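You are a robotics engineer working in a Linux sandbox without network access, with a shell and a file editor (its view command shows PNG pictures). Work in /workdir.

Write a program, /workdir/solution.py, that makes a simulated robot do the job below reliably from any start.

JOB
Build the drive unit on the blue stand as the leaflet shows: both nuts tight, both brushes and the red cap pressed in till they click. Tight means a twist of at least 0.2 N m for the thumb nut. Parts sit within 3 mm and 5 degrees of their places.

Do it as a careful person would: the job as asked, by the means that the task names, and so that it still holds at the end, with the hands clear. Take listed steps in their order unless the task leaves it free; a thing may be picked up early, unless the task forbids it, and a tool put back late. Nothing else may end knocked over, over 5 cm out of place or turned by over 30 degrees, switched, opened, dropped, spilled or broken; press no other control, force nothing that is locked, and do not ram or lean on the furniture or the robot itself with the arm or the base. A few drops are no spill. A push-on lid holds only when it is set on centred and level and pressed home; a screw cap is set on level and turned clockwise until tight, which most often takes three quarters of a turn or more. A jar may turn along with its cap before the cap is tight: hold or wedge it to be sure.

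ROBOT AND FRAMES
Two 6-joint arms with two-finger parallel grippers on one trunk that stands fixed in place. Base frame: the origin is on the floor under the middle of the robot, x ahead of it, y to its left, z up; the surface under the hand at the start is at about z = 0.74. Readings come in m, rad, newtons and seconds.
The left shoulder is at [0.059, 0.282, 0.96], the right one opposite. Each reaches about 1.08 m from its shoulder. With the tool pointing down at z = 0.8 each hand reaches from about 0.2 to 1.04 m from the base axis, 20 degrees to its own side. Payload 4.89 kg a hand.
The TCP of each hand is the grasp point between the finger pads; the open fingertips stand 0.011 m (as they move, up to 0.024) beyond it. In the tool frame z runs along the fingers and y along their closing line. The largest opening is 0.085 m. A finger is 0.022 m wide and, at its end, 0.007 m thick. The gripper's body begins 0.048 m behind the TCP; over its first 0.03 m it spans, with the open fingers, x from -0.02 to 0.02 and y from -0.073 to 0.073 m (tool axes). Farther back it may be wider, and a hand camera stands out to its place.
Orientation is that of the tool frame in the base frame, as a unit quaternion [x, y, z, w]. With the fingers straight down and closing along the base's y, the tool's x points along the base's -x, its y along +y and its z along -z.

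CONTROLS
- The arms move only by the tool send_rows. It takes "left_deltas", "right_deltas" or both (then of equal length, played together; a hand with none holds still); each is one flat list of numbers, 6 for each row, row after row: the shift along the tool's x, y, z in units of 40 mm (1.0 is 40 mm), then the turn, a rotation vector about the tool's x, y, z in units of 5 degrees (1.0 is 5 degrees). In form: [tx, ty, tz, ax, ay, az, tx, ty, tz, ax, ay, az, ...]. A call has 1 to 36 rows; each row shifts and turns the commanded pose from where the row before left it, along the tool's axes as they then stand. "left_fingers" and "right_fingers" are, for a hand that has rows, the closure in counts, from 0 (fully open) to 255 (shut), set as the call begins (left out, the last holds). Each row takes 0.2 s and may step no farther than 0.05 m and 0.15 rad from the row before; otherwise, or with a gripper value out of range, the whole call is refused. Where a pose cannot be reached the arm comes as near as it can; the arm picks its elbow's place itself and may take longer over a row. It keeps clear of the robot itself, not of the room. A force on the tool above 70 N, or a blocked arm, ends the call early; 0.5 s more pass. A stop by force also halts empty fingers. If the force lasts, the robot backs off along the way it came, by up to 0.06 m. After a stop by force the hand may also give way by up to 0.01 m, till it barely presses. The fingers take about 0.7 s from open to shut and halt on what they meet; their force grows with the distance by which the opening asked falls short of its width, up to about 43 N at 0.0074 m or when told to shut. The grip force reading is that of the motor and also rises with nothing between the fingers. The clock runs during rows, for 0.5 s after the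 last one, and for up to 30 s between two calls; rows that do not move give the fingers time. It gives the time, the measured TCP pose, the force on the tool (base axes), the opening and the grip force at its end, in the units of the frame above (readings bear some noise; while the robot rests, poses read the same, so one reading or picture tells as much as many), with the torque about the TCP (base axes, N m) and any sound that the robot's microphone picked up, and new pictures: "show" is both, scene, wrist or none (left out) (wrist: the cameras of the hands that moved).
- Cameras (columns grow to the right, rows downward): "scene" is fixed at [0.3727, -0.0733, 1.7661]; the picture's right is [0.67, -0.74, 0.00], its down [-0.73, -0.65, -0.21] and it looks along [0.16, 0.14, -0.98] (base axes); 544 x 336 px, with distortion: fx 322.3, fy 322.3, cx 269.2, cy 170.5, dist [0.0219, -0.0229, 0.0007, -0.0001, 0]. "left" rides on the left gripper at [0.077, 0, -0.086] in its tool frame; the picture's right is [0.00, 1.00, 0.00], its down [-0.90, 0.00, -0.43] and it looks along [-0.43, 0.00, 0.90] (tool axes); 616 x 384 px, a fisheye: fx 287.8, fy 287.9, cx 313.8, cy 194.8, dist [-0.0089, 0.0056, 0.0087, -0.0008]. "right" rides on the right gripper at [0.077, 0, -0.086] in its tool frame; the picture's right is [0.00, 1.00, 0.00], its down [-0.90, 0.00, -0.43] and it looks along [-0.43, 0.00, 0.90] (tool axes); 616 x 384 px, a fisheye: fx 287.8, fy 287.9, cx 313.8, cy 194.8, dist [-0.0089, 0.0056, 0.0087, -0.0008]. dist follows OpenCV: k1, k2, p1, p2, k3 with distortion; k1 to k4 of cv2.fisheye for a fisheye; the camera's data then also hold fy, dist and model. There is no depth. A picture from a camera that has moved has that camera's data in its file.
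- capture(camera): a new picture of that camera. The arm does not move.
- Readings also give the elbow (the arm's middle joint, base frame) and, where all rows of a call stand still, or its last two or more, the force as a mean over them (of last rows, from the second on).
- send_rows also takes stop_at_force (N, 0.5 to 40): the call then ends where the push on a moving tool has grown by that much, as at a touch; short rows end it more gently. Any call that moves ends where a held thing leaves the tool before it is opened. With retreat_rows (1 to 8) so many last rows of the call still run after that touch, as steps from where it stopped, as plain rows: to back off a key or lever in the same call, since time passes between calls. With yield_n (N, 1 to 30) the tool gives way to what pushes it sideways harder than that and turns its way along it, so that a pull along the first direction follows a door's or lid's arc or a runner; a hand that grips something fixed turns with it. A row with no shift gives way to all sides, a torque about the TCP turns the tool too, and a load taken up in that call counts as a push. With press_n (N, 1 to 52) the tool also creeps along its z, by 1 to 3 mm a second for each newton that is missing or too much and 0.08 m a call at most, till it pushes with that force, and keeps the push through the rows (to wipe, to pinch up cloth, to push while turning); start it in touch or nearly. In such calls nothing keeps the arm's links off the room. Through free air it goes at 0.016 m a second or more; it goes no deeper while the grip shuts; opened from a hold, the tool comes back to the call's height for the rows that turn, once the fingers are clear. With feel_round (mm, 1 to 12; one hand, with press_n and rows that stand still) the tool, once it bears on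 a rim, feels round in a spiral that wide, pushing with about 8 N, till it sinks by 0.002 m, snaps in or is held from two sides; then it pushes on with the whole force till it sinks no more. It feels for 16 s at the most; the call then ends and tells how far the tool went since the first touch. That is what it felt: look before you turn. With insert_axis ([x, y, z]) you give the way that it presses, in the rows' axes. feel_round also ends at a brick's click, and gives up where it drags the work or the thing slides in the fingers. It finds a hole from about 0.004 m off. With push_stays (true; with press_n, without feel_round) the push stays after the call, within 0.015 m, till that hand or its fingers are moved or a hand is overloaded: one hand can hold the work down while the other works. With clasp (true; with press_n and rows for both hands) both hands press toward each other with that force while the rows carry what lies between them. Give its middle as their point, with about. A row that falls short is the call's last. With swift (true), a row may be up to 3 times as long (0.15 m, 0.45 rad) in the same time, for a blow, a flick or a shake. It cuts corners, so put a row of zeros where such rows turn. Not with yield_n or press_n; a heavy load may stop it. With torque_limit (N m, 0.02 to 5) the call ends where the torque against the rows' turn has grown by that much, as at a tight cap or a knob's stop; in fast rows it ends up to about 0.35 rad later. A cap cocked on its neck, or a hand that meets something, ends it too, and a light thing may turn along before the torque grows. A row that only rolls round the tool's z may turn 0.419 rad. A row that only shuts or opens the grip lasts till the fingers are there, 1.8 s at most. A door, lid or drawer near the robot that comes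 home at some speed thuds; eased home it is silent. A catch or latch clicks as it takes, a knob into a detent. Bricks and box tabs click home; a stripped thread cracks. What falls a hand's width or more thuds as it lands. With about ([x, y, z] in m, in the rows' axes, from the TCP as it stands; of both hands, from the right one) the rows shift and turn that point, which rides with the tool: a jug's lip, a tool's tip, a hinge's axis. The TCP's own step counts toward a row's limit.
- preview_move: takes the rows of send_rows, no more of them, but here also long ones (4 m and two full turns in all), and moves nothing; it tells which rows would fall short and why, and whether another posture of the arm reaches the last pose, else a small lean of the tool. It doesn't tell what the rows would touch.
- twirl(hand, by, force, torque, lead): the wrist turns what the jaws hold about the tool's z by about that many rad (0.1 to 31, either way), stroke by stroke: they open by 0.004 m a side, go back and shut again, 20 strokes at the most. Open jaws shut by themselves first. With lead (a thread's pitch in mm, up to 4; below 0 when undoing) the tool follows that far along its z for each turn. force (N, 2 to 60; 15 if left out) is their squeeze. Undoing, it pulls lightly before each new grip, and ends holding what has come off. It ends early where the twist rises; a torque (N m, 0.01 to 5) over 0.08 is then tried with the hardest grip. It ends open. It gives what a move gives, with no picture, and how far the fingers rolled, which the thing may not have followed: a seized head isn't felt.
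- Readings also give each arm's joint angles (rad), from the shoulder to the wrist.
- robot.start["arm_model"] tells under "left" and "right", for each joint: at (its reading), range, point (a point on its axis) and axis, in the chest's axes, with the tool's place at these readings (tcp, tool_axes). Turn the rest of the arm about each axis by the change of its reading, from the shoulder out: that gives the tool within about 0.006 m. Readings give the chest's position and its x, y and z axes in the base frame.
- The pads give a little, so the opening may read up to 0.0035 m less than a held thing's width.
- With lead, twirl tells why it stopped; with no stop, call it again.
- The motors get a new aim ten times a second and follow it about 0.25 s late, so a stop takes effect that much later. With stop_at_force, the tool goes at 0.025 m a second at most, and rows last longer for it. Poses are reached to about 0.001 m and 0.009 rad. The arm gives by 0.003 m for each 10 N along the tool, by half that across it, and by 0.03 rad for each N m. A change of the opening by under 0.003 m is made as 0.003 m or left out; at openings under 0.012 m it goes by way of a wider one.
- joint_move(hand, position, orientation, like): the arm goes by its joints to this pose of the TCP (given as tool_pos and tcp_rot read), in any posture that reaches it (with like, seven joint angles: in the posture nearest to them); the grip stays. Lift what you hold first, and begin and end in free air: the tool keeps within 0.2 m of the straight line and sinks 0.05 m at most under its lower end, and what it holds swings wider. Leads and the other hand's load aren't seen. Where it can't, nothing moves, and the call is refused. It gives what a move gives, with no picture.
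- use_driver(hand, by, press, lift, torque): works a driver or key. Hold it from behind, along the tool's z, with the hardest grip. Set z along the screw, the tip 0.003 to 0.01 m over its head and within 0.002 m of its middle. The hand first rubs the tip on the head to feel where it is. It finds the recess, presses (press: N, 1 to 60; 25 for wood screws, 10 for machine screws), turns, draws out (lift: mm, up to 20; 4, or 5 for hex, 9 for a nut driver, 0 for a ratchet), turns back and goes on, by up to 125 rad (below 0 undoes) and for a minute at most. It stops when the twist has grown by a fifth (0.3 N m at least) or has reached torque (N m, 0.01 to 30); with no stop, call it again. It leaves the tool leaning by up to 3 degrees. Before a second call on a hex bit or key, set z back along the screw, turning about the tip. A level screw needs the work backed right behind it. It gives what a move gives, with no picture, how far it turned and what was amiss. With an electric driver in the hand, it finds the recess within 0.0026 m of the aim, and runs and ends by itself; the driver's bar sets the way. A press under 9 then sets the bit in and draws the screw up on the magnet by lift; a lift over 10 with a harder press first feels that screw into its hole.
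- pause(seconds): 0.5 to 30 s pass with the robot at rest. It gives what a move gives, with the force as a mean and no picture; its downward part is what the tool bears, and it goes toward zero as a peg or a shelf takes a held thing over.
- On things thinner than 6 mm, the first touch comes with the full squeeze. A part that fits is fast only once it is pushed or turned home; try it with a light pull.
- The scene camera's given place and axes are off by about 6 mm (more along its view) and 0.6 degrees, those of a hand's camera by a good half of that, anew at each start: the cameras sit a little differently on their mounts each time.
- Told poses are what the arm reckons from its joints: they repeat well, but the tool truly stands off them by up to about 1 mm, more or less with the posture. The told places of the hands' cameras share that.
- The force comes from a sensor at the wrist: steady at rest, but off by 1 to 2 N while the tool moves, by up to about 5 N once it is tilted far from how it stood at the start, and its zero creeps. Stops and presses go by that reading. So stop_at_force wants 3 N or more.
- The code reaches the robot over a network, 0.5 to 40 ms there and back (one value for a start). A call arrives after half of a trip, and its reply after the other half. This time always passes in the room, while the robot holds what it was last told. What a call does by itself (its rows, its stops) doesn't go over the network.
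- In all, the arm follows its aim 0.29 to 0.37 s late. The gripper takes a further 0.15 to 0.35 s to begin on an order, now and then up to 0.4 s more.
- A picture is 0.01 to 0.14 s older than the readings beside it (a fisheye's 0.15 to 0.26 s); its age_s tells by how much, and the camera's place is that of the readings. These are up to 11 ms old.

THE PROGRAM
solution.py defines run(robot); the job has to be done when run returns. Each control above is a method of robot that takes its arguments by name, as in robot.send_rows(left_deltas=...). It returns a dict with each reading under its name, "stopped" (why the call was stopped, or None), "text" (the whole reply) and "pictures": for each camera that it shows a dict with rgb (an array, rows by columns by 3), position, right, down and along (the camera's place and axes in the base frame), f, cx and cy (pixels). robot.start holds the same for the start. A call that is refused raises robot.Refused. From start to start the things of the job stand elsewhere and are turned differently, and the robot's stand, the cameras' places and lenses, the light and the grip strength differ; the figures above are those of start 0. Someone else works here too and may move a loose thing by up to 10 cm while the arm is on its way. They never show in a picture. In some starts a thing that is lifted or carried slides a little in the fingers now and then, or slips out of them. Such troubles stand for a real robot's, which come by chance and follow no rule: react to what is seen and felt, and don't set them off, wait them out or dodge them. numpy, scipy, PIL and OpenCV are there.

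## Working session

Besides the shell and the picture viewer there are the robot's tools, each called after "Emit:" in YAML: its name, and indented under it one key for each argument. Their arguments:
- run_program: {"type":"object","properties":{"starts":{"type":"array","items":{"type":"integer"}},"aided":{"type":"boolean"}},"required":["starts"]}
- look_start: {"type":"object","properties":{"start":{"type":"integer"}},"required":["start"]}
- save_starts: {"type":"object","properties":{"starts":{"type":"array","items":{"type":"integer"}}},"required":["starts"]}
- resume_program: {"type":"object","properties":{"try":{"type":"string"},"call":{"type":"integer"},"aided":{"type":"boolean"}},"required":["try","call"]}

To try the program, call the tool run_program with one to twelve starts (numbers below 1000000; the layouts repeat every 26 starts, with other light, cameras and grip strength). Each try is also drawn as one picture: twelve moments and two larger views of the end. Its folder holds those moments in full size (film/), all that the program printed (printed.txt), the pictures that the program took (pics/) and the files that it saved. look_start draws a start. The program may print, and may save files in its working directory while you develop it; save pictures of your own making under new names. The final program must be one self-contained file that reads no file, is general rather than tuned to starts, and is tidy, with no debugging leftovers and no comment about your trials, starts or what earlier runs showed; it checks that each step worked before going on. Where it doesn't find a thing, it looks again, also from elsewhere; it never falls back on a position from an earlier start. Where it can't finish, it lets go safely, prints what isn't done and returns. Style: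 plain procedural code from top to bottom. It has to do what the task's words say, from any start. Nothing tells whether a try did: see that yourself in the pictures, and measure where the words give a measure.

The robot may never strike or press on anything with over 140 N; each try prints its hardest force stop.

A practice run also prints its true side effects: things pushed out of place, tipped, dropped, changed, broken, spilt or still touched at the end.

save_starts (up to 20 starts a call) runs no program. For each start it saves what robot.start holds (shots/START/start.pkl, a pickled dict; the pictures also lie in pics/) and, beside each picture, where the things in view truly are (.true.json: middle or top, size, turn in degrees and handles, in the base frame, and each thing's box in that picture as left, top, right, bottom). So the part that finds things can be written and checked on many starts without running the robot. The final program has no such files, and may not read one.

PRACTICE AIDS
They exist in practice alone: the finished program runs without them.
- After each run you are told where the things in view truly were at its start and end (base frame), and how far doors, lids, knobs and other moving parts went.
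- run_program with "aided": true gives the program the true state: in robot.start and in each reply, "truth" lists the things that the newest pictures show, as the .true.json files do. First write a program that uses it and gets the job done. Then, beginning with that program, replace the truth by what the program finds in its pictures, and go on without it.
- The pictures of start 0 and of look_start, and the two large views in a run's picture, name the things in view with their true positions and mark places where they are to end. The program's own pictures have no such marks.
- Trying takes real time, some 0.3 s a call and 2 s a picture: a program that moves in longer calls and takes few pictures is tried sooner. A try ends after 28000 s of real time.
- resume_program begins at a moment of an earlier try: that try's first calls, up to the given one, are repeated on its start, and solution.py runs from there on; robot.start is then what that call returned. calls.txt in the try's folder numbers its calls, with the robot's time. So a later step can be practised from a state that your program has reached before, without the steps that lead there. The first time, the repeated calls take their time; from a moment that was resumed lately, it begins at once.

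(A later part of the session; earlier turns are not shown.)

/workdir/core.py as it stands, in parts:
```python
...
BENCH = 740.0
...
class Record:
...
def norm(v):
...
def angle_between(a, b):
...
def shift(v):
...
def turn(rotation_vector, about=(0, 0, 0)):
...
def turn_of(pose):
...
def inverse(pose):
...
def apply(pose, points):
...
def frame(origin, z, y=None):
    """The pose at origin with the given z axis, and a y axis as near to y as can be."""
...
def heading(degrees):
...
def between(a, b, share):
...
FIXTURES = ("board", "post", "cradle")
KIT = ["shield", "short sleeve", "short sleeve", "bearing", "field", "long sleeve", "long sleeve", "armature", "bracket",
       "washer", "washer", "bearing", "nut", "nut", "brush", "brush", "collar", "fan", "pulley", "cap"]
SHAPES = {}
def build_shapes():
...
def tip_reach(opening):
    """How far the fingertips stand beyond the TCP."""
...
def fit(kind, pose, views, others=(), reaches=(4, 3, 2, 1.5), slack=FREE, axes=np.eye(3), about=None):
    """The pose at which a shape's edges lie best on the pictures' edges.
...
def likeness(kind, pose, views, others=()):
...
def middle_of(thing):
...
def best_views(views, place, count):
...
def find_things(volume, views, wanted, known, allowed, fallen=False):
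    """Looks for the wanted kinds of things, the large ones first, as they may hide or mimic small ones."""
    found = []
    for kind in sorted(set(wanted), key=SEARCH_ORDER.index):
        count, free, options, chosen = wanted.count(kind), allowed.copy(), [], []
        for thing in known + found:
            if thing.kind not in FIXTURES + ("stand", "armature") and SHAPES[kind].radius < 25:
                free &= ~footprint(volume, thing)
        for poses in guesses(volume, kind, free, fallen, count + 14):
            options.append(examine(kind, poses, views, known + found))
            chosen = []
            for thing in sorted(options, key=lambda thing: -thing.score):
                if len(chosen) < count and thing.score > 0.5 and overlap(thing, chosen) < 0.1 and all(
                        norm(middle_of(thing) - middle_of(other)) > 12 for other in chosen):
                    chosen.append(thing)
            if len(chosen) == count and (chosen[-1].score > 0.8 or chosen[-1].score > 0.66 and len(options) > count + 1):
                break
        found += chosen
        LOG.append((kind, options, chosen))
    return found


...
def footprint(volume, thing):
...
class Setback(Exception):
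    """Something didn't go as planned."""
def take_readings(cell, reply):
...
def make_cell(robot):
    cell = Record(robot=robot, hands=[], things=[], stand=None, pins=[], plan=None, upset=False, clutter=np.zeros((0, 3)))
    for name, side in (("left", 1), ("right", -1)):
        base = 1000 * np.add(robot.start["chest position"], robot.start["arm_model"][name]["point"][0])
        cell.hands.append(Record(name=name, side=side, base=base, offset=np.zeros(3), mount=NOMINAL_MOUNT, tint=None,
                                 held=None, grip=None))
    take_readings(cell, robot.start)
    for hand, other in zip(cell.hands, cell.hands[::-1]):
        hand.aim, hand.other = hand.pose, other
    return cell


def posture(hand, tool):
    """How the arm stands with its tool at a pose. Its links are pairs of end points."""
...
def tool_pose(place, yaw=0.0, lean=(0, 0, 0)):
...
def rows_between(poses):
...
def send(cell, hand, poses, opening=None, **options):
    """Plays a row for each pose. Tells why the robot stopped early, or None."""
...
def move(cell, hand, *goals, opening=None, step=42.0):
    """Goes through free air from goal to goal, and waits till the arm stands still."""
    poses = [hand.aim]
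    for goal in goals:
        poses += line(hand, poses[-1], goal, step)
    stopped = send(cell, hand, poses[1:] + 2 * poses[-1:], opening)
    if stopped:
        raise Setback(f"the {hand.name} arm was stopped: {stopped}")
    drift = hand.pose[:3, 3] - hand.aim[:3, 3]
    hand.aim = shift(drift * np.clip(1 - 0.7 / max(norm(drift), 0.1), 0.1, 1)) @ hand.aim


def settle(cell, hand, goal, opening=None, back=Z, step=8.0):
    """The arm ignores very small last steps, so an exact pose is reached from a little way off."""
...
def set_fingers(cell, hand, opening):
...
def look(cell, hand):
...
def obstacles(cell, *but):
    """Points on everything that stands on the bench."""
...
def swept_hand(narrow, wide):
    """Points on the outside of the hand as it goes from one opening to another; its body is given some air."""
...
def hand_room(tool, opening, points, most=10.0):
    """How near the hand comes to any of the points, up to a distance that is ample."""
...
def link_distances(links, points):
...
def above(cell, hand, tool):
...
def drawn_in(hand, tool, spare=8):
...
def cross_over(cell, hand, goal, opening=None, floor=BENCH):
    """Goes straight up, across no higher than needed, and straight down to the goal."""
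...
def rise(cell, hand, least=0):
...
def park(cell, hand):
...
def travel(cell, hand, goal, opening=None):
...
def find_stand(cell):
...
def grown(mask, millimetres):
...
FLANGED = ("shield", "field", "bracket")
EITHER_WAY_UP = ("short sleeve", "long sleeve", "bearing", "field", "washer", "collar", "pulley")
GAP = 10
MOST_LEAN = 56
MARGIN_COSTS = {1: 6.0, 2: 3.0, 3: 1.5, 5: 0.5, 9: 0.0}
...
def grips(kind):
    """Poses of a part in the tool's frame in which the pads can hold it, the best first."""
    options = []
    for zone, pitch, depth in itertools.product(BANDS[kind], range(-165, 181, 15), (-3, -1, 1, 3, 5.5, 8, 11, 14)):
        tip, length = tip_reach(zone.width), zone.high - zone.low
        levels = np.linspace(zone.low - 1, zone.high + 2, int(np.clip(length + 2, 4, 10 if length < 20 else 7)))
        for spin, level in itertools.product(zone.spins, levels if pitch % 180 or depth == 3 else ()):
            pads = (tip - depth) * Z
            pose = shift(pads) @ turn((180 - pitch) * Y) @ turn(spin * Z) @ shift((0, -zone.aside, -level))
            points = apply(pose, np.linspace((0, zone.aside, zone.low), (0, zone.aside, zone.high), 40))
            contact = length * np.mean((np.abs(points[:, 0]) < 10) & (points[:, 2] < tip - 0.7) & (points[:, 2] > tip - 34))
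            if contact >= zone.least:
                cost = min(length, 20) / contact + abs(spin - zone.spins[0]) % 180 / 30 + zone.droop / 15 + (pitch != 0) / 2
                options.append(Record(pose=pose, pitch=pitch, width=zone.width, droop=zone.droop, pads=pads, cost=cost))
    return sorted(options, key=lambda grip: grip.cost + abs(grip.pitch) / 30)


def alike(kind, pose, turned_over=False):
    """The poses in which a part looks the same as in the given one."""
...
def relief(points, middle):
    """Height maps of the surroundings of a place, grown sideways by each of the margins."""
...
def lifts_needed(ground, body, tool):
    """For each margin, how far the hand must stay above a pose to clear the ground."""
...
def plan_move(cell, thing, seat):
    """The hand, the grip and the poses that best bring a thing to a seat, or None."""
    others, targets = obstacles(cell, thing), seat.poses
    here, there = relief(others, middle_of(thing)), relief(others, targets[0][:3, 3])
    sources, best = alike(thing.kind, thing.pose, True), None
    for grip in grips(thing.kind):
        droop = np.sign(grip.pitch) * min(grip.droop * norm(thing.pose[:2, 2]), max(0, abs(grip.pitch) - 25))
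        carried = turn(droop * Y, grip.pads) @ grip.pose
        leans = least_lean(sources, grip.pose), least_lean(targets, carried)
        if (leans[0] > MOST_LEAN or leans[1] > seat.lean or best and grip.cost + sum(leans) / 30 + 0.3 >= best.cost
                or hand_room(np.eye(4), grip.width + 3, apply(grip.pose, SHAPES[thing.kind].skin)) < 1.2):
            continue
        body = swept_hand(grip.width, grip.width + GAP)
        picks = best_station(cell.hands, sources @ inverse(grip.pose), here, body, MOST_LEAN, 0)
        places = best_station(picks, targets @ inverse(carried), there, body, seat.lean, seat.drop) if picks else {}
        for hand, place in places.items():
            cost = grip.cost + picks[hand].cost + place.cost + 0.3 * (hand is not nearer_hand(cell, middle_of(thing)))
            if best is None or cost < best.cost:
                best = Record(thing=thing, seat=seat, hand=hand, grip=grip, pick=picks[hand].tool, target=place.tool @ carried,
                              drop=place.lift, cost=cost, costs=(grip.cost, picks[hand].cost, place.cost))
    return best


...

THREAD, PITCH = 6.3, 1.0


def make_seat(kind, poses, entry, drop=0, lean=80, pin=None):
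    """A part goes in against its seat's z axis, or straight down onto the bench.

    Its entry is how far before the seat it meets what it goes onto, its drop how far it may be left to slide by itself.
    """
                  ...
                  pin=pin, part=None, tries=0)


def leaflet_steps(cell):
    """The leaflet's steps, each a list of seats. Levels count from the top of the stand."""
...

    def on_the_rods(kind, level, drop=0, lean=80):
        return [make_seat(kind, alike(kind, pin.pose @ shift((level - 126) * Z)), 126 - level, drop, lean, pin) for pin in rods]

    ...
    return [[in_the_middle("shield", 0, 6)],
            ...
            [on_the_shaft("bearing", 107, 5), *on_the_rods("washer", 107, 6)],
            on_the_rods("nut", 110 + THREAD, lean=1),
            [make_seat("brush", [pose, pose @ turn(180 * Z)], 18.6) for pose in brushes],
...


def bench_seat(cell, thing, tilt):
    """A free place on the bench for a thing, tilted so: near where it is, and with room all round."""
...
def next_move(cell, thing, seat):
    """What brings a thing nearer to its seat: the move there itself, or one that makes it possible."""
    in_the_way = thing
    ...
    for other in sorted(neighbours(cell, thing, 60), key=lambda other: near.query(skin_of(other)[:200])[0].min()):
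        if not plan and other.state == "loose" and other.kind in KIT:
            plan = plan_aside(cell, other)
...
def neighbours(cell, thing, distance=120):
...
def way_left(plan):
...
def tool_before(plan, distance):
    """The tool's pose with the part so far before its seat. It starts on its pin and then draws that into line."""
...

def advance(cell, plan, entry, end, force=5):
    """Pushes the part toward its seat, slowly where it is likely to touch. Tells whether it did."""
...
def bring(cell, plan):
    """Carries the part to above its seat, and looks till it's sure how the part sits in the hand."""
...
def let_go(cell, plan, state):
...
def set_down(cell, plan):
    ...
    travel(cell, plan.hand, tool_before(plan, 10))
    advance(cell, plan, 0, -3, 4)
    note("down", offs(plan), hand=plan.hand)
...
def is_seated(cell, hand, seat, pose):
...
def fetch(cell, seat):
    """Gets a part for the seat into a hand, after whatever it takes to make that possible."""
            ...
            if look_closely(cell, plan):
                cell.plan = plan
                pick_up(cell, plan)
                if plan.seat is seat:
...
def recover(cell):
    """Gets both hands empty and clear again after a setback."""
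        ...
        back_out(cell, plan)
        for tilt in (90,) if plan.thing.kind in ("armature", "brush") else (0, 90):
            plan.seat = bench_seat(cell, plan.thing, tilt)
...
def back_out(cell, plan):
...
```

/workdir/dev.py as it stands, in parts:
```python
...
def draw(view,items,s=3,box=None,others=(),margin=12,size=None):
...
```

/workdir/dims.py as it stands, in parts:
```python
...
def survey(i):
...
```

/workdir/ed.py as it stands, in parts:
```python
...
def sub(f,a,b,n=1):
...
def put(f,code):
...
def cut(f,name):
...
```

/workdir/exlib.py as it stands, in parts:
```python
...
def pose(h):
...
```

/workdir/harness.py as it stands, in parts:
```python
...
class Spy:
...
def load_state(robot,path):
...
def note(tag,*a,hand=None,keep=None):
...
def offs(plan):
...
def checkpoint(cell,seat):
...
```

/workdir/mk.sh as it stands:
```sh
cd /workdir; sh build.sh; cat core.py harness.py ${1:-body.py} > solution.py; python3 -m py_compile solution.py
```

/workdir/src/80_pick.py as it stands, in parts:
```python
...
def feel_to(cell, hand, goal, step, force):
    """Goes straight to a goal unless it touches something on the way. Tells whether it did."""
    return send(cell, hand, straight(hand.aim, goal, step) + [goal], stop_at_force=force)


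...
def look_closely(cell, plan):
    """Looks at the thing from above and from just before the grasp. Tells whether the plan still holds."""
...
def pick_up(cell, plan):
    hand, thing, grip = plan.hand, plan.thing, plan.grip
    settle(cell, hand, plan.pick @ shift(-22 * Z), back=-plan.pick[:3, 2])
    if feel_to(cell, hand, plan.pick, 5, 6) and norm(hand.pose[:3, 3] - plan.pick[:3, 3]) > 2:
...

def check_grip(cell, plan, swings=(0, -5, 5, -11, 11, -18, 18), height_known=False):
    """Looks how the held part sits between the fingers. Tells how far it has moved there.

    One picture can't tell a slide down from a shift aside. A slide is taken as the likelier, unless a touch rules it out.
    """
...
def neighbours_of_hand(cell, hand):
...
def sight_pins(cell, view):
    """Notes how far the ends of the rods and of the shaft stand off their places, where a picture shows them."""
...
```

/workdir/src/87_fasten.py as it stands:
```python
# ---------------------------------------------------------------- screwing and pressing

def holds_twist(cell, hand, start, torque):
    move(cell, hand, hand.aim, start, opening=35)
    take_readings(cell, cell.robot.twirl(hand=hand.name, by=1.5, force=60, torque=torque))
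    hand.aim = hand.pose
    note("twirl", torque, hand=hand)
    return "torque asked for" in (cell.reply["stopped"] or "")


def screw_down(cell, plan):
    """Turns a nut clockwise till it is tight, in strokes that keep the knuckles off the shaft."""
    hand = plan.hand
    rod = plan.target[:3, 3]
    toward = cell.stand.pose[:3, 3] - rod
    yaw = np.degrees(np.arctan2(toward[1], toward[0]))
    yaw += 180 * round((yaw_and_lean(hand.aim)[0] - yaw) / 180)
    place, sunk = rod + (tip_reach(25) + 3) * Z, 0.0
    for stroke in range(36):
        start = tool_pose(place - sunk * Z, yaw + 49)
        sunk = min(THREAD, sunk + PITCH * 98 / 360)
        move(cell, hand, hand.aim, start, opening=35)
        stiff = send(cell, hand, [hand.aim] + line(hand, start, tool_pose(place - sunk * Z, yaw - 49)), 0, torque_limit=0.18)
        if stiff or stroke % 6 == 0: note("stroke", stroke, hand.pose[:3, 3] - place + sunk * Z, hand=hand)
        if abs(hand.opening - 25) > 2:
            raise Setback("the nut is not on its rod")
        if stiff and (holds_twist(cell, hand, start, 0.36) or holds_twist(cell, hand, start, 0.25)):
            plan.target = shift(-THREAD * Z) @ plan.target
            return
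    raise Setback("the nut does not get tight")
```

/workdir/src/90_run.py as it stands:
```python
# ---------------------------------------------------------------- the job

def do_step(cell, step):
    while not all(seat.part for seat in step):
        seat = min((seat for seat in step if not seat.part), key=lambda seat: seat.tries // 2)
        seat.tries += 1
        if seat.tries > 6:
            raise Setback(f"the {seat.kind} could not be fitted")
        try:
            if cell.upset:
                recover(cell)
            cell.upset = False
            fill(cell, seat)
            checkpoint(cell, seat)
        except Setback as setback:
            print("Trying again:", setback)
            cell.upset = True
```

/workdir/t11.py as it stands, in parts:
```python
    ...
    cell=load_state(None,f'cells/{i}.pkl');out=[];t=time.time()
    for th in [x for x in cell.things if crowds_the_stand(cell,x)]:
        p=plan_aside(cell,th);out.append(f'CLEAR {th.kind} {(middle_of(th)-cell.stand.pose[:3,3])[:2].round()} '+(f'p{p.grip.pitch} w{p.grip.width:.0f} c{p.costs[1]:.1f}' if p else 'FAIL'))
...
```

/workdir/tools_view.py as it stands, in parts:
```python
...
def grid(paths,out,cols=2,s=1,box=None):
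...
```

```bash
cd /workdir
python3 - <<'E'
from ed import *
put('80','''
def seen_grip(cell, plan, views, swings, height_known):
    """How the held part sits in the tool's frame, and how far it has moved there.

    The camera can't tell a slide down from a shift aside. A slide is taken as the likelier, unless a touch rules it out.
    """
    kind, grip, tool = plan.thing.kind, plan.hand.grip, views[0].tool
    shape, pads = SHAPES[kind], apply(tool, plan.grip.pads)
    views = [Record(**{**vars(view), "pose": views[0].pose}) for view in views]
    others, axes = neighbours_of_hand(cell, plan.hand), frame(pads, Z, tool[:3, 1])[:3, :3]
    slack = (2, 0.4, 0.05) if height_known else (0.15, 0.4, 0.6) if kind not in LARGE else (0.6, 0.4, 1)
    slides = [3 * axes[:, 0], -3 * axes[:, 0]] if height_known else [3 * Z, -3 * Z, -6 * Z, -10 * Z]
    turns = [swing * Y for swing in swings]
    turns += [(0, swing, spin) for swing in (-2, 2) for spin in (-10, -5, 5, 10) if kind in FLANGED]
    starts = [turn(tool[:3, :3] @ way, pads) for way in turns] + [shift(slide) for slide in slides]
    poses = [fit(kind, start @ tool @ grip, views, others, (6, 4, 3, 2, 1.5), (*slack, 0.7, 5, 3), axes, apply(start, pads))
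             for start in starts]
    if not height_known:
        poses.append(fit(kind, tool @ grip, views, others, (3, 2, 1.5), (0.2, 0.4, 0.02, 0.1, 0.1, 0.3), axes, pads))
    moves = [norm(apply(pose, shape.corners) - apply(tool @ grip, shape.corners)).max() for pose in poses]
    scores = [likeness(kind, pose, views, others) - 0.05 * np.clip(moved - 1, 0, 1) for pose, moved in zip(poses, moves)]
    scores[-1] += 0.02
    best = np.argmax(scores)
    note("inhand", apply(inverse(tool) @ poses[best], shape.middle) - apply(grip, shape.middle), turn_of(inverse(tool) @ poses[best] @ inverse(grip)), best - len(poses), scores[best], scores[-1], keep=(kind, views[0], poses[best]))
    return inverse(tool) @ poses[best], moves[best]


def check_grip(cell, plan, swings=(0, -5, 5, -11, 11, -18, 18), in_the_open=True, height_known=False):
    """Looks how the part sits in the hand; if it seems to have moved, again before another background."""
    hand, here = plan.hand, plan.hand.aim
    hand.view = look(cell, hand)
    grip, moved = seen_grip(cell, plan, [hand.view], swings, height_known)
    if moved > 2 and in_the_open:
        cross_over(cell, hand, above(cell, hand, drawn_in(hand, shift((-30, 65 * hand.side, 10)) @ here)))
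        grip, moved = seen_grip(cell, plan, [hand.view, look(cell, hand)], swings, height_known)
        cross_over(cell, hand, shift(moved * Z) @ here)
    hand.grip, plan.thing.pose = grip, hand.view.tool @ grip
    sight_pins(cell, hand.view)
    return moved
''')
s=open('src/80_pick.py').read()
a=s.index('def seen_grip');blk=s[a:];s=s[:a];s=s.replace('def check_grip',blk.rstrip('\n')+'\n\n\ndef check_grip');open('src/80_pick.py','w').write(s)
sub('75','EITHER_WAY_UP =','LARGE = FLANGED + ("armature",)\nEITHER_WAY_UP =')
sub('75','MOST_LEAN = 56','MOST_LEAN = 61')
sub('75','''10 if length < 20 else 7)))
''','''10 if length < 20 else 7)))
        levels += 1.4 * (depth - 3) * np.cos(np.radians(pitch))
''')
sub('78','def make_seat(kind, poses, entry, drop=0, lean=80, pin=None):','def make_seat(kind, poses, entry, drop=0, lean=80, pin=None):')
sub('78','on_the_rods("nut", 110 + THREAD, lean=1)','on_the_rods("nut", 110 + THREAD)')
sub('78','def on_the_rods(kind, level, drop=0, lean=80):','def on_the_rods(kind, level, drop=0):')
sub('78','126 - level, drop, lean, pin)','126 - level, drop, pin=pin)')
put('78','''
def resting_tilts(kind):
    """How a part may be set down, the best first: the right way up, or at least nearer to that."""
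    return (90,) if kind in ("armature", "brush") else (0, 75, 90) if kind == "nut" else (0, 90)


def plan_aside(cell, thing):
    for tilt in resting_tilts(thing.kind):
        plan = plan_move(cell, thing, bench_seat(cell, thing, tilt))
        if plan:
            return plan
    return None


def hemmed_in(cell, thing):
    """Whether the unit will have grown too high beside a part for the hand to get at it."""
    if thing.state != "loose" or thing.kind not in KIT or norm((middle_of(thing) - cell.stand.pose[:3, 3])[:2]) > 115:
        return False
    seats = sum(cell.steps, [])
    number = [seat.kind for seat in seats].index(thing.kind)
    unit_by_then = [Record(kind=seat.kind, pose=seat.poses[0], state="fixed") for seat in seats[:number]]
    later = Record(**{**vars(cell), "things": unit_by_then + [cell.stand, thing]})
    plan = plan_move(later, thing, seats[number])
    return number > 0 and (plan is None or plan.costs[1] > 3.5)
''')
cut('78','crowds_the_stand')
sub('78','''if not plan and other.state == "loose" and other.kind in KIT:''','''if not plan and other.state == "loose" and other.kind in KIT and other not in cell.set_aside:''')
sub('60','pins=[], plan=None, upset=False, clutter=np.zeros((0, 3)))','steps=[], pins=[], set_aside=[], plan=None, upset=False,\n                  clutter=np.zeros((0, 3)))')
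sub('60','held=None, grip=None)','held=None, grip=None, view=None)')
put('60','''
def correct_aim(hand):
    """Rows are steps from the last aim, so small errors add up unless the aim is drawn toward the readings."""
    drift = hand.pose[:3, 3] - hand.aim[:3, 3]
    hand.aim = shift(drift * np.clip(1 - 0.7 / max(norm(drift), 0.1), 0.1, 1)) @ hand.aim
''')
sub('60','''    drift = hand.pose[:3, 3] - hand.aim[:3, 3]
    hand.aim = shift(drift * np.clip(1 - 0.7 / max(norm(drift), 0.1), 0.1, 1)) @ hand.aim
''','''    correct_aim(hand)
''')
put('85','''
def wiggle(cell, plan, radius):
    """Leans the part lightly on the rim that it has met, and circles so that it can slip in."""
    depth = way_left(plan)
    poses = [shift(plan.target[:3, :3] @ heading(50 * k) * radius * np.sin(np.pi * k / 24)) @ tool_before(plan, depth - 1 - k / 12)
             for k in range(1, 25)]
    send(cell, plan.hand, poses)


def aim_by_bracket(cell, plan):
    """The unit has some play on the stand, so a brush is aimed at where its holder is seen."""
    bracket = next(thing for thing in cell.things if thing.kind == "bracket")
    others = [thing for thing in cell.things if thing.state != "loose" and thing is not bracket]
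    seen = fit("bracket", bracket.pose, [plan.hand.view], others, slack=(1, 1, 0.01, 0.01, 0.01, 2))
    plan.target = seen @ inverse(bracket.pose) @ plan.target


def insert(cell, plan):
    hand, seat = plan.hand, plan.seat
    start, home = seat.entry + 3, 5.5 if seat.kind in PUSH_FITS else max(2.5, plan.drop + 0.8)
    if seat.kind == "brush":
        aim_by_bracket(cell, plan)
    near = tool_before(plan, start + 6)
    if norm(turn_of(near @ inverse(hand.aim))) > 8 or norm(near[:3, 3] - hand.aim[:3, 3]) > 30:
        travel(cell, hand, above(cell, hand, near))
        if feel_to(cell, hand, near, 5, 4):
            raise Setback(f"the {seat.kind} met something on its way")
        if seat.kind in LARGE:
            check_grip(cell, plan, in_the_open=False)
    for attempt in range(4):
        settle(cell, hand, tool_before(plan, start), back=seat.out)
        note("before", offs(plan))
        touched = advance(cell, plan, start - 3, 1 if seat.kind == "brush" else plan.drop or -5)
        note("advanced", offs(plan), hand=hand)
        if touched and way_left(plan) > home and seat.kind == "brush":
            wiggle(cell, plan, 1.5 + 0.5 * attempt)
            touched = advance(cell, plan, 0, 1)
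            note("wiggled", offs(plan), hand=hand)
        elif touched and way_left(plan) > home and attempt % 2:
            send(cell, hand, 3 * [hand.aim], press_n=8, feel_round=3, insert_axis=list(-seat.out @ hand.aim[:3, :3]))
            note("felt", offs(plan), hand=hand)
        if not touched or way_left(plan) <= home:
            return
        on_the_rim = seat.pin and seat.kind not in LARGE and abs(way_left(plan) - seat.entry) < 6
        if on_the_rim:
            hand.grip = shift((seat.entry - 0.3 - way_left(plan)) * seat.out @ hand.pose[:3, :3]) @ hand.grip
        if seat.kind == "brush":
            back_out(cell, plan)
            check_grip(cell, plan)
            travel(cell, hand, tool_before(plan, start + 4))
            continue
        if check_grip(cell, plan, in_the_open=False, height_known=on_the_rim) > 6:
            break
        start = way_left(plan) + 2.5
    raise Setback(f"the {seat.kind} would not go in")


def set_down(cell, plan):
    bring(cell, plan)
    travel(cell, plan.hand, tool_before(plan, 10))
    advance(cell, plan, 0, -3, 4)
    note("down", offs(plan), hand=plan.hand)
    let_go(cell, plan, "loose")
    cell.set_aside.append(plan.thing)


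def fill(cell, seat):
    plan = fetch(cell, seat)
    bring(cell, plan)
    insert(cell, plan)
    let_go(cell, plan, "fixed")
    if is_seated(cell, plan.hand, seat, plan.target):
        seat.part = plan.thing
''')
sub('85','for tilt in (90,) if plan.thing.kind in ("armature", "brush") else (0, 90):','for tilt in resting_tilts(plan.thing.kind):')
sub('85','def advance(cell, plan, entry, end, force=5):','def advance(cell, plan, entry, end):')
sub('85','stop_at_force=force)\n    still','stop_at_force=4.5)\n    still')
sub('85','advance(cell, plan, 0, -3, 4)','advance(cell, plan, 0, -3)')
sub('78','THREAD, PITCH = 6.3, 1.0','THREAD, PITCH = 6.3, 1.0\nPUSH_FITS = ("brush", "cap")')
open('src/87_fasten.py','w').write('''# ---------------------------------------------------------------- screwing and pressing

def roll(cell, hand, goal, opening, **options):
    """Sets the fingers, then turns the tool about its own axis."""
    poses = [between(hand.aim, goal, share) for share in np.linspace(0, 1, 6)]
    stopped = send(cell, hand, poses, opening, **options)
    if opening:
        correct_aim(hand)
    return stopped


def holds_twist(cell, hand, start, torque):
    move(cell, hand, hand.aim, start, opening=35)
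    take_readings(cell, cell.robot.twirl(hand=hand.name, by=1.5, force=60, torque=torque))
    hand.aim = hand.pose
    note("twirl", torque, hand=hand)
    return "torque asked for" in (cell.reply["stopped"] or "")


def screw_down(cell, seat):
    """Turns a nut clockwise till it is tight, in strokes that keep the knuckles off the shaft."""
    hand = min(cell.hands, key=lambda hand: norm(hand.aim[:3, 3] - cell.stand.pose[:3, 3]))
    place = seat.poses[0][:3, 3] + (tip_reach(25) + 3) * Z
    toward = cell.stand.pose[:3, 3] - place
    yaw, sunk = np.degrees(np.arctan(toward[1] / toward[0])), seat.poses[0][2, 3] - seat.part.pose[2, 3]
    travel(cell, hand, above(cell, hand, tool_pose(place, yaw)), 35)
    if feel_to(cell, hand, tool_pose(place - sunk * Z, yaw), 5, 5):
        raise Setback("the fingers met something on their way to the nut")
    for stroke in range(36):
        start = tool_pose(place - sunk * Z, yaw + 49)
        sunk = min(THREAD, sunk + PITCH * 98 / 360)
        seat.part.pose = shift(-sunk * Z) @ seat.poses[0]
        if roll(cell, hand, start, 35):
            raise Setback("the hand met something beside the nut")
        stiff = roll(cell, hand, tool_pose(place - sunk * Z, yaw - 49), 0, torque_limit=0.18)
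        if stiff or stroke % 11 == 0: note("stroke", stroke, hand.pose[:3, 3] - place + sunk * Z, hand=hand)
        if abs(hand.opening - 25) > 2:
            raise Setback("the nut is not on its rod")
        if stiff and (holds_twist(cell, hand, start, 0.36) or holds_twist(cell, hand, start, 0.25)):
            rise(cell, hand, 25)
            return
        if stiff:
            move(cell, hand, start)
    raise Setback("the nut does not get tight")


def clicks(cell):
    return cell.reply["text"].lower().count("click")


def push_from_both_sides(cell, goals):
    rows = {hand.name + "_deltas": rows_between([hand.aim, goal, goal]) for hand, goal in zip(cell.hands, goals)}
    take_readings(cell, cell.robot.send_rows(**rows))
    for hand, goal in zip(cell.hands, goals):
        hand.aim = hand.pose if cell.reply["stopped"] else goal


def press_brushes(cell, seats):
    """Presses both brushes home at once with shut fingers, so that each hand holds the unit against the other."""
    seats = sorted(seats, key=lambda seat: -seat.out[1])
    homes = [frame(apply(seat.poses[0], SHAPES["brush"].high * Z), -Z - seat.out, np.cross(Z, seat.out))
             @ shift((-11, 0, -tip_reach(0))) for seat in seats]
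    for hand in sorted(cell.hands, key=lambda hand: abs(hand.aim[1, 3] - cell.stand.pose[1, 3])):
        number = cell.hands.index(hand)
        cross_over(cell, hand, shift(25 * seats[number].out) @ homes[number], 0, BENCH + 180)
        settle(cell, hand, shift(8 * seats[number].out) @ homes[number], back=seats[number].out)
    rest, pushes, heard = [hand.force for hand in cell.hands], [0, 0], 0
    for distance in np.arange(6.8, -12, -1.2):
        push_from_both_sides(cell, [shift(distance * seat.out - 0.07 * push * Z) @ home
                                    for seat, home, push in zip(seats, homes, pushes)])
        pushes = [(hand.force - force) @ seat.out for hand, force, seat in zip(cell.hands, rest, seats)]
        proud = sum((hand.pose - home)[:3, 3] @ seat.out for hand, home, seat in zip(cell.hands, homes, seats))
        heard += clicks(cell)
        note("press", distance, np.array(pushes), proud, np.array([(h.pose - o)[2, 3] for h, o in zip(cell.hands, homes)]), hand=cell.hands[0])
        if heard > 1 or max(pushes) > 32 or abs(pushes[0] - pushes[1]) > 14 or cell.reply["stopped"]:
            break
    for distance in (2, 25):
        push_from_both_sides(cell, [shift(distance * seat.out) @ home for seat, home in zip(seats, homes)])
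    if heard < 2 and not (min(pushes) > 24 and proud < 1.5):
        raise Setback("the brushes did not click home")


def press_cap(cell, seat):
    hand = min(cell.hands, key=lambda hand: norm(hand.aim[:3, 3] - cell.stand.pose[:3, 3]))
    home = tool_pose(apply(seat.poses[0], (SHAPES["cap"].high[2] + tip_reach(0)) * Z))
    travel(cell, hand, shift(20 * Z) @ home)
    set_fingers(cell, hand, 0)
    rest, heard = hand.force[2], 0
    feel_to(cell, hand, shift(-3 * Z) @ home, 2, 5)
    for distance in np.arange(hand.aim[2, 3] - home[2, 3], -16, -1.3):
        heard += clicks(cell)
        if heard or hand.force[2] - rest > 32:
            break
        send(cell, hand, 2 * [shift(distance * Z) @ home])
        note("press", distance, hand.pose[:3, 3] - home[:3, 3], hand=hand)
    firm, proud = hand.force[2] - rest > 28, hand.pose[2, 3] - home[2, 3]
    rise(cell, hand, 35)
    if not heard and not (firm and abs(proud) < 1.2):
        raise Setback("the cap did not click home")


''')
open('src/90_run.py','w').write('''# ---------------------------------------------------------------- the job

def attempt(cell, action, *arguments):
    """Tells whether an action went through without a setback."""
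    try:
        if cell.upset:
            recover(cell)
        cell.upset = False
        action(cell, *arguments)
    except Setback as setback:
        print("Setback:", setback)
        cell.upset = True
    return not cell.upset


def insist(cell, task, action, *arguments):
    if not any(attempt(cell, action, *arguments) for _ in range(3)):
        raise Setback(f"could not {task}")


def clear_the_stand(cell):
    for thing in list(cell.things):
        for _ in range(4):
            if thing in cell.things and hemmed_in(cell, thing):
                plan = next_move(cell, thing, bench_seat(cell, thing, resting_tilts(thing.kind)[0]))
                note("CLEAR", plan.thing.kind)
                if look_closely(cell, plan):
                    pick_up(cell, plan)
                    set_down(cell, plan)


def do_step(cell, step):
    while not all(seat.part for seat in step):
        seat = min((seat for seat in step if not seat.part), key=lambda seat: seat.tries // 2)
        seat.tries += 1
        if seat.tries > 6:
            raise Setback(f"could not fit the {seat.kind}")
        attempt(cell, fill, seat)
        if seat.part and seat.kind == "nut":
            insist(cell, "tighten a nut", screw_down, seat)
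        checkpoint(cell, seat)
    if step[0].kind == "brush":
        insist(cell, "press the brushes in", press_brushes, step)
    if step[0].kind == "cap":
        insist(cell, "press the cap on", press_cap, step[0])


def withdraw(cell):
    for hand in sorted(cell.hands, key=lambda hand: -hand.aim[2, 3]):
        park(cell, hand)


def run(robot):
    build_shapes()
    cell = make_cell(robot)
    try:
        find_stand(cell)
        survey(cell, ["board", *FIXTURES, *KIT])
        cell.steps = leaflet_steps(cell)
        attempt(cell, clear_the_stand)
        for step in cell.steps:
            do_step(cell, step)
        print("The drive unit is built.")
    except Setback as setback:
        print(f"Not finished: {setback}. Not fitted:", [seat.kind for step in cell.steps for seat in step if not seat.part])
    attempt(cell, withdraw)


''')
sub('85','''                cell.plan = plan
''','')
sub('80','''    hand, thing, grip = plan.hand, plan.thing, plan.grip
    settle''','''    hand, thing, grip, cell.plan = plan.hand, plan.thing, plan.grip, plan
    settle''')
E
cat > body.py <<'E'
_mc=make_cell
def make_cell(robot):
    cell=_mc(Spy(robot));CELLS.append(cell);return cell
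E
cp body.py full.py; sh mk.sh; cat t11.py all11.sh t13.py; cat > t14.py <<'E'
from dims import *
build_shapes()
for n in range(26):
    cell=load_state(None,f'/workdir/cells/{n}.pkl');seats=leaflet_steps(cell)[7]
    seats = sorted(seats, key=lambda seat: -seat.out[1])
    homes = [frame(apply(seat.poses[0], SHAPES["brush"].high * Z), -Z - seat.out, np.cross(Z, seat.out)) @ shift((-11, 0, -tip_reach(0))) for seat in seats]
    P=[posture(h,t) for h,t in zip(cell.hands,homes)]
    d=link_distances(P[0].links,np.vstack([np.linspace(a,b,20) for a,b in P[1].links])).min()-55
    if n%4==0: print(n,cell.stand.pose[:2,3],homes[0][:3,0],[(round(p.roll),round(p.spare),round(p.askew,2)) for p in P],d)
E
python3 t14.py
```

```text
from dims import *
import sys
build_shapes();base=load_state(None,'s20_78.pkl')
for i in map(int,sys.argv[1:]):
    cell=load_state(None,f'cells/{i}.pkl');out=[];t=time.time()
    for th in [x for x in cell.things if crowds_the_stand(cell,x)]:
        p=plan_aside(cell,th);out.append(f'CLEAR {th.kind} {(middle_of(th)-cell.stand.pose[:3,3])[:2].round()} '+(f'p{p.grip.pitch} w{p.grip.width:.0f} c{p.costs[1]:.1f}' if p else 'FAIL'))
        if p: th.pose=p.target
    for step in leaflet_steps(cell):
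      for seat in step:
        for n in range(4):
            parts=[x for x in cell.things if x.kind==seat.kind and x.state=='loose']
            if not parts: out.append(f'NO {seat.kind}');break
            th=min(parts,key=lambda part:(len(lying_on(cell,part)),-part.score))
            try: p=next_move(cell,th,seat)
            except Setback as e: out.append(f'FAIL {seat.kind} {middle_of(th).round()}');th.pose=seat.poses[0];th.state='fixed';break
            if p.seat is not seat or p.costs[1]>2.9 or p.costs[2]>3.9 or abs(p.grip.pitch)>45 and seat.kind not in('brush','armature'):
                out.append(f"{'' if p.seat is seat else 'ASIDE('+seat.kind+') '}{p.thing.kind} {p.hand.name[0]} p{p.grip.pitch} w{p.grip.width:.0f} lean{angle_between(p.pick[:3,2],-Z):.0f} c{p.costs[1]:.1f}/{p.costs[2]:.1f}")
            p.thing.pose=p.target
            if p.seat is seat: p.thing.state='fixed';break
    print(i,f'{time.time()-t:.0f}s','; '.join(out),flush=True)
cd /workdir; sh build.sh; (python3 t11.py $(seq 0 2 25) > /tmp/a.txt 2>&1 & sleep 2; python3 t11.py $(seq 1 2 25) > /tmp/b.txt 2>&1; wait); sort -s -n /tmp/a.txt /tmp/b.txt
from dims import *
import sys
build_shapes();ims=[]
for i in map(int,sys.argv[2:]):
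    V,T=survey(i);cell=load_state(None,'s20_78.pkl');cell.stand=Record(kind='stand',pose=T[0][1],state='fixed');cell.things=[cell.stand];core.survey_views=lambda c:V;core.LOG.clear()
    keep={};nc=core.note_clutter
    def spy(cell,volume,*a): keep['v']=volume;nc(cell,volume,*a)
    core.note_clutter=spy;core.survey(cell,['board','board','post','cradle']+KIT);core.note_clutter=nc
    ims.append(cv2.resize(map_image(cell,keep['v']),None,fx=.8,fy=.8))
    for k,o,ch in core.LOG:
        if k in sys.argv[1].split(','): print(i,k,[(middle_of(t).round().astype(int).tolist(),round(float(t.score),2),round(turn_of(t.pose)[2])) for t in o[:6]])
grid(ims,'view/d.png',2)
0 [565.56 100.71] [ 0.   -0.71  0.71] [(-81, 410, np.float64(0.7)), (111, 347, np.float64(0.68))] 238.6102089670054
4 [614.18  51.14] [-0.   -0.71  0.71] [(-89, 355, np.float64(0.71)), (104, 325, np.float64(0.7))] 238.61020890523872
8 [714.82 150.32] [-0.   -0.71  0.71] [(-76, 262, np.float64(0.7)), (113, 191, np.float64(0.68))] 238.61020896992392
12 [615.49  49.47] [ 0.   -0.71  0.71] [(-89, 354, np.float64(0.71)), (103, 324, np.float64(0.7))] 238.61020896634813
16 [714.5  -51.21] [ 0.   -0.71  0.71] [(-102, 230, np.float64(0.7)), (89, 256, np.float64(0.71))] 238.61020896656908
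20 [615.56  -0.76] [ 0.   -0.71  0.71] [(-97, 341, np.float64(0.7)), (96, 341, np.float64(0.71))] 238.61020889626343
24 [ 664.66 -101.32] [-0.   -0.71  0.71] [(-108, 256, np.float64(0.69)), (83, 313, np.float64(0.7))] 238.6102088997576
```

```bash
cd /workdir; python3 - <<'E'
from ed import *
sub('t11.py',"out=[];t=time.time()","out=[];t=time.time();cell.steps=leaflet_steps(cell);cell.set_aside=[]")
sub('t11.py','crowds_the_stand','hemmed_in')
sub('t11.py','for step in leaflet_steps(cell)','for step in cell.steps')
sub('t11.py','            p.thing.pose=p.target\n','            p.thing.pose=p.target;cell.set_aside.append(p.thing)\n')
E
python3 t11.py 7 18 21 > /tmp/a.txt & sleep 2; python3 t11.py 12 19 13; wait; cat /tmp/a.txt
```

```text
12 46s CLEAR armature [ 12. -40.] p-90 w39 c5.4; FAIL nut [533. 414. 747.]
19 34s CLEAR nut [-35.  34.] p-30 w25 c2.7; armature r p-90 w10 lean31 c4.6/1.4
13 41s cap l p75 w17 lean15 c1.2/4.1
7 68s ASIDE(nut) fan l p0 w56 lean0 c0.0/0.0; FAIL nut [466. 211. 747.]
18 26s short sleeve r p-75 w13 lean15 c1.0/5.6; short sleeve r p75 w13 lean15 c0.5/4.1; FAIL bracket [ 663. -216.  766.]
21 30s long sleeve l p75 w13 lean15 c1.0/4.5
```

```bash
cd /workdir; cat > t14.py <<'E'
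from dims import *
build_shapes()
cell=load_state(None,f'/workdir/cells/7.pkl');th=[t for t in cell.things if t.kind=='nut' and t.pose[2,2]<0][0];print(th.pose)
here=relief(obstacles(cell,th),middle_of(th));seat=bench_seat(cell,th,90);there=relief(obstacles(cell,th),seat.poses[0][:3,3])
src=alike('nut',th.pose)
for g in grips('nut'):
    if abs(g.pitch) in (120,135,150):
        body=swept_hand(25,35)
        a=min(lifts_needed(here,body,t)[0] for t in src@inverse(g.pose))
        T=[t for t in seat.poses@inverse(g.pose) if angle_between(t[:3,2],-Z)<62]
        b=min([lifts_needed(there,body,t)[0] for t in T] or [99])
        if a<1.5: print(g.pitch,g.pads[2].round(1),g.pose[:3,3],round(a,1),round(b,1))
cell=load_state(None,f'/workdir/cells/18.pkl');th=[t for t in cell.things if t.kind=='bracket'][0];print(th.pose,[(t.kind,middle_of(t)) for t in neighbours(cell,th,50)])
V,T=survey(18);ims=[draw(v,[('bracket',th.pose)],size=500,margin=50) for v in best_views(V,middle_of(th),2)]
cell=load_state(None,f'/workdir/cells/13.pkl');th=[t for t in cell.things if t.kind=='cap'][0]
V,T=survey(13);ims+=[draw(v,[('cap',th.pose)],size=500,margin=30) for v in best_views(V,middle_of(th),1)]
grid(ims,'view/a.png',3)
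E
python3 t14.py
```

```text
[[  1.     0.05  -0.   465.8 ]
 [  0.05  -1.     0.   211.16]
 [ -0.    -0.    -1.   754.6 ]
 [  0.     0.     0.     1.  ]]
-120 12.8 [-0.52  0.   13.08] 1.0 3.7
-135 12.8 [-1.16  0.   13.94] 0.5 4.3
135 12.8 [ 1.16  0.   13.94] 0.5 4.3
-135 15.8 [ 0.94  0.   14.84] 1.4 2.1
135 15.8 [-0.94  0.   14.84] 1.4 2.1
-135 12.8 [-2.06  0.   14.84] 0.0 4.3
135 12.8 [ 2.06  0.   14.84] 0.0 4.3
-135 9.8 [-2.36  0.   12.14] 0.9 6.4
135 9.8 [ 2.36  0.   12.14] 0.9 6.4
-150 9.8 [-1.61  0.   12.57] 1.0 30.9
150 9.8 [ 1.61  0.   12.57] 1.0 5.2
-135 15.8 [ 0.04  0.   15.74] 0.1 2.1
135 15.8 [-0.04  0.   15.74] 0.1 2.1
-150 12.8 [-0.43  0.   13.53] 0.8 29.4
150 12.8 [ 0.43  0.   13.53] 0.8 3.7
-150 9.8 [-2.25  0.   13.68] 0.0 30.9
150 9.8 [ 2.25  0.   13.68] 0.0 5.2
-135 9.8 [-3.26  0.   13.04] 0.0 6.4
135 9.8 [ 3.26  0.   13.04] 0.0 6.4
-135 18.3 [ 1.79  0.   16.49] 0.8 0.4
135 18.3 [-1.79  0.   16.49] 0.8 0.4
-150 18.3 [ 2.26  0.   14.36] 1.4 26.7
150 18.3 [-2.26  0.   14.36] 1.4 1.0
-150 15.8 [ 0.75  0.   14.49] 0.5 27.9
-150 12.8 [-1.07  0.   14.64] 0.0 29.4
150 15.8 [-0.75  0.   14.49] 0.5 2.2
150 12.8 [ 1.07  0.   14.64] 0.0 3.7
-150 9.8 [-2.89  0.   14.79] 0.0 30.9
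150 9.8 [ 2.89  0.   14.79] 0.0 5.2
[[   0.03   -1.     -0.01  662.79]
 [   1.      0.03    0.07 -217.27]
 [  -0.07   -0.01    1.    750.09]
 [   0.      0.      0.      1.  ]] [('armature', array([670.42, -67.42, 759.12])), ('long sleeve', array([ 665.48, -154.19,  757.5 ]))]
```

View /workdir/view/a.png

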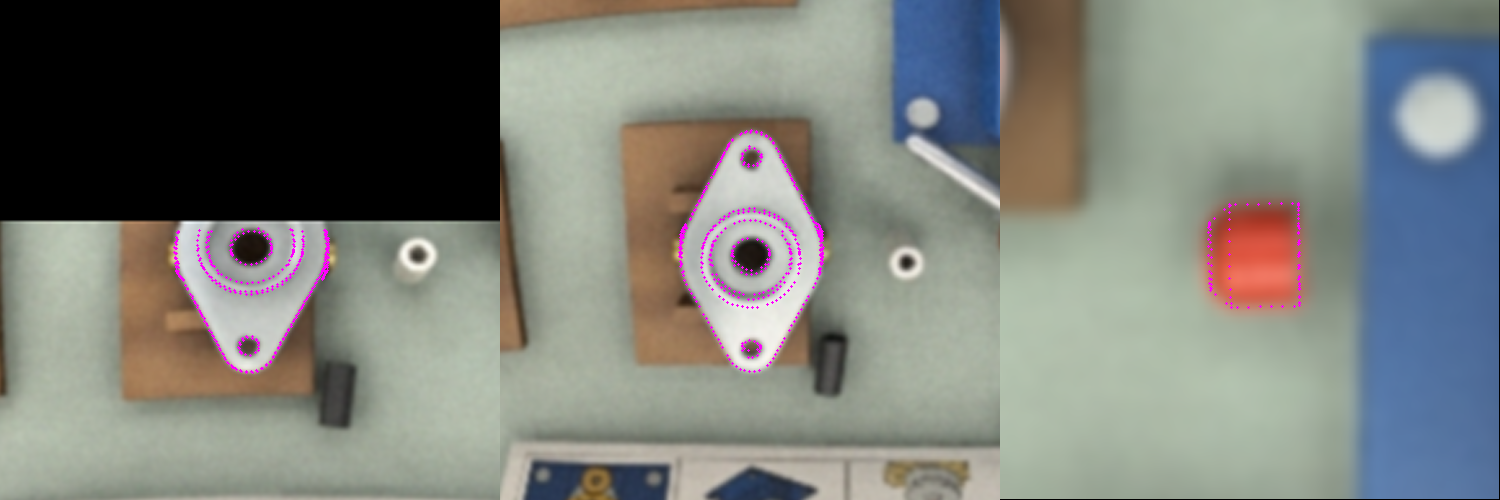

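```bash
cd /workdir; python3 - <<'E'
from ed import *
sub('75','here, body, MOST_LEAN, 0)','here, body, MOST_LEAN, 0.3)')
E
cat > t14.py <<'E'
from dims import *
build_shapes()
cell=load_state(None,f'/workdir/cells/18.pkl');th=[t for t in cell.things if t.kind=='bracket'][0]
print([(t.kind,t.pose[:3,3],turn_of(t.pose)) for t in cell.things if t.kind in FIXTURES])
cell.things=[t for t in cell.things if t.kind in FIXTURES+('bracket','stand')]
O=obstacles(cell,th);here=relief(O,middle_of(th));seat=leaflet_steps(cell)[4][0]
src=alike('bracket',th.pose)
for g in grips('bracket'):
    if abs(g.pitch) <61 and g.cost<2.2:
        body=swept_hand(56.5,66.5)
        a=[lifts_needed(here,body,t)[0].round(1) for t in src@inverse(g.pose)]
        r=hand_room(np.eye(4), g.width + 3, apply(g.pose, SHAPES['bracket'].skin))
        if g.pitch in(0,-15,-30) and g.cost<1.7: print(g.pitch,g.pads[2].round(1),g.pose[:3,3],a,round(r,1))
c=cell.clutter;print(c[norm(c[:,:2]-th.pose[:2,3])<70])
E
python3 t14.py | head -50
```

```text
[('board', array([456.03,  39.16, 740.  ]), array([  0.  ,   0.  , -18.72])), ('board', array([ 502.87, -301.46,  740.  ]), array([ 0.  ,  0.  , -0.38])), ('post', array([ 661.78, -369.05,  740.  ]), array([-0.  , -0.  ,  0.26])), ('cradle', array([ 657.01, -369.09,  740.  ]), array([0.  , 0.  , 0.22]))]
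0 16.6 [-0.    0.   33.64] [np.float64(19.6), np.float64(19.6)] 0.9
0 16.6 [-0.    0.   34.92] [np.float64(18.4), np.float64(18.4)] 1.1
0 16.6 [-0.    0.   36.19] [np.float64(17.1), np.float64(17.1)] 1.7
0 16.6 [-0.    0.   37.47] [np.float64(15.8), np.float64(15.8)] 2.1
0 16.6 [-0.    0.   33.64] [np.float64(19.5), np.float64(19.5)] 0.9
0 16.6 [-0.    0.   34.92] [np.float64(18.2), np.float64(18.2)] 0.9
0 16.6 [-0.    0.   36.19] [np.float64(17.0), np.float64(17.0)] 1.1
0 16.6 [-0.    0.   33.64] [np.float64(19.4), np.float64(19.4)] 0.8
0 16.6 [-0.    0.   34.92] [np.float64(18.1), np.float64(18.1)] 0.8
0 16.6 [-0.    0.   36.19] [np.float64(16.9), np.float64(16.9)] 1.1
0 16.6 [-0.    0.   37.47] [np.float64(15.7), np.float64(15.7)] 1.9
0 16.6 [-0.    0.   37.47] [np.float64(15.6), np.float64(15.6)] 1.3
-15 22.6 [ 2.3   0.   31.22] [np.float64(18.2), np.float64(17.7)] 0.9
-15 22.6 [ 2.63  0.   32.46] [np.float64(16.9), np.float64(16.5)] 0.9
-15 22.6 [ 2.96  0.   33.69] [np.float64(15.7), np.float64(15.2)] 0.9
-15 22.6 [ 3.29  0.   34.92] [np.float64(13.8), np.float64(13.9)] 1.1
-15 22.6 [ 3.62  0.   36.15] [np.float64(12.5), np.float64(12.7)] 2.0
-15 20.6 [ 3.    0.   31.84] [np.float64(23.9), np.float64(18.2)] 0.9
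-15 20.6 [ 3.33  0.   33.07] [np.float64(22.6), np.float64(17.0)] 0.9
-15 20.6 [ 3.66  0.   34.3 ] [np.float64(21.4), np.float64(15.7)] 0.9
-15 20.6 [ 3.99  0.   35.53] [np.float64(20.1), np.float64(14.4)] 1.5
-15 18.6 [ 3.7   0.   32.45] [np.float64(23.1), np.float64(17.5)] 0.9
-15 18.6 [ 4.03  0.   33.68] [np.float64(21.9), np.float64(16.2)] 0.9
-15 18.6 [ 4.36  0.   34.91] [np.float64(20.6), np.float64(14.9)] 1.1
-15 18.6 [ 4.69  0.   36.14] [np.float64(19.3), np.float64(13.7)] 2.0
-15 16.6 [ 4.4   0.   33.06] [np.float64(18.8), np.float64(15.5)] 0.9
-15 16.6 [ 4.73  0.   34.29] [np.float64(17.6), np.float64(14.2)] 0.9
-15 16.6 [ 5.06  0.   35.52] [np.float64(16.3), np.float64(12.1)] 1.5
-15 14.1 [ 5.27  0.   33.83] [np.float64(14.3), np.float64(14.5)] 0.9
-15 14.1 [ 5.6   0.   35.06] [np.float64(13.1), np.float64(11.6)] 1.2
-15 14.1 [ 5.93  0.   36.29] [np.float64(11.8), np.float64(13.2)] 2.1
-15 11.6 [ 6.15  0.   34.59] [np.float64(13.4), np.float64(12.0)] 1.0
-15 11.6 [ 6.48  0.   35.82] [np.float64(12.1), np.float64(10.7)] 1.7
-15 8.6 [ 7.2   0.   35.51] [np.float64(13.3), np.float64(13.6)] 1.5
-15 5.6 [ 8.25  0.   36.43] [np.float64(10.5), np.float64(13.4)] 2.1
-15 20.6 [ 4.32  0.   36.76] [np.float64(18.8), np.float64(13.1)] 2.1
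-15 16.6 [ 5.39  0.   36.76] [np.float64(15.0), np.float64(12.9)] 2.1
-15 8.6 [ 7.53  0.   36.74] [np.float64(12.1), np.float64(12.4)] 2.1
-15 11.6 [ 6.81  0.   37.06] [np.float64(10.8), np.float64(9.4)] 2.1
-15 22.6 [ 3.95  0.   37.38] [np.float64(11.3), np.float64(11.0)] 2.1
-15 18.6 [ 5.02  0.   37.38] [np.float64(18.1), np.float64(12.4)] 2.1
-30 22.6 [ 4.86  0.   31.06] [np.float64(26.8), np.float64(23.6)] 0.9
-30 22.6 [ 5.5   0.   32.17] [np.float64(25.5), np.float64(22.3)] 0.9
-30 22.6 [ 6.14  0.   33.27] [np.float64(24.3), np.float64(21.0)] 0.9
-30 22.6 [ 6.78  0.   34.38] [np.float64(23.0), np.float64(19.7)] 1.4
-30 20.6 [ 6.08  0.   31.16] [np.float64(19.5), np.float64(19.0)] 0.9
-30 20.6 [ 6.71  0.   32.27] [np.float64(18.2), np.float64(17.8)] 0.9
-30 20.6 [ 7.35  0.   33.37] [np.float64(17.0), np.float64(16.5)] 0.9
-30 20.6 [ 7.99  0.   34.48] [np.float64(15.7), np.float64(15.7)] 1.5
```

```bash
cd /workdir; python3 - <<'E'
from ed import *
sub('45','''                free &= ~footprint(volume, thing)
''','''                free &= ~footprint(volume, thing)
            elif thing.kind in FIXTURES and kind in FIXTURES:
                free &= ~grown(footprint(volume, thing), 20)
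''')
E
python3 t12.py 18 | cut -c1-300; python3 t11.py 7 18 > /tmp/a.txt & sleep 2; python3 t11.py 12; wait; cat /tmp/a.txt; sh mk.sh full.py
```

```text
18 39s [] [] []
12 50s CLEAR armature [ 12. -40.] p-90 w39 c5.4; ASIDE(nut) nut l p135 w25 lean45 c1.6/1.7
7 62s ASIDE(nut) nut l p-135 w25 lean45 c1.6/1.7
18 25s short sleeve r p-75 w13 lean15 c1.0/5.6; short sleeve r p75 w13 lean15 c0.5/4.1; FAIL bracket [ 663. -216.  766.]
```

```bash
cd /workdir; python3 t13.py cradle,post 18
```

```text
18 post [([662, -369, 770], 0.84, 0)]
18 cradle [([671, -238, 754], 0.36, 9), ([454, 341, 754], 0.47, 0), ([457, 425, 754], 0.27, -11), ([702, -257, 755], 0.26, -11), ([417, 341, 754], 0.35, 0), ([493, 341, 754], 0.31, 0)]
```

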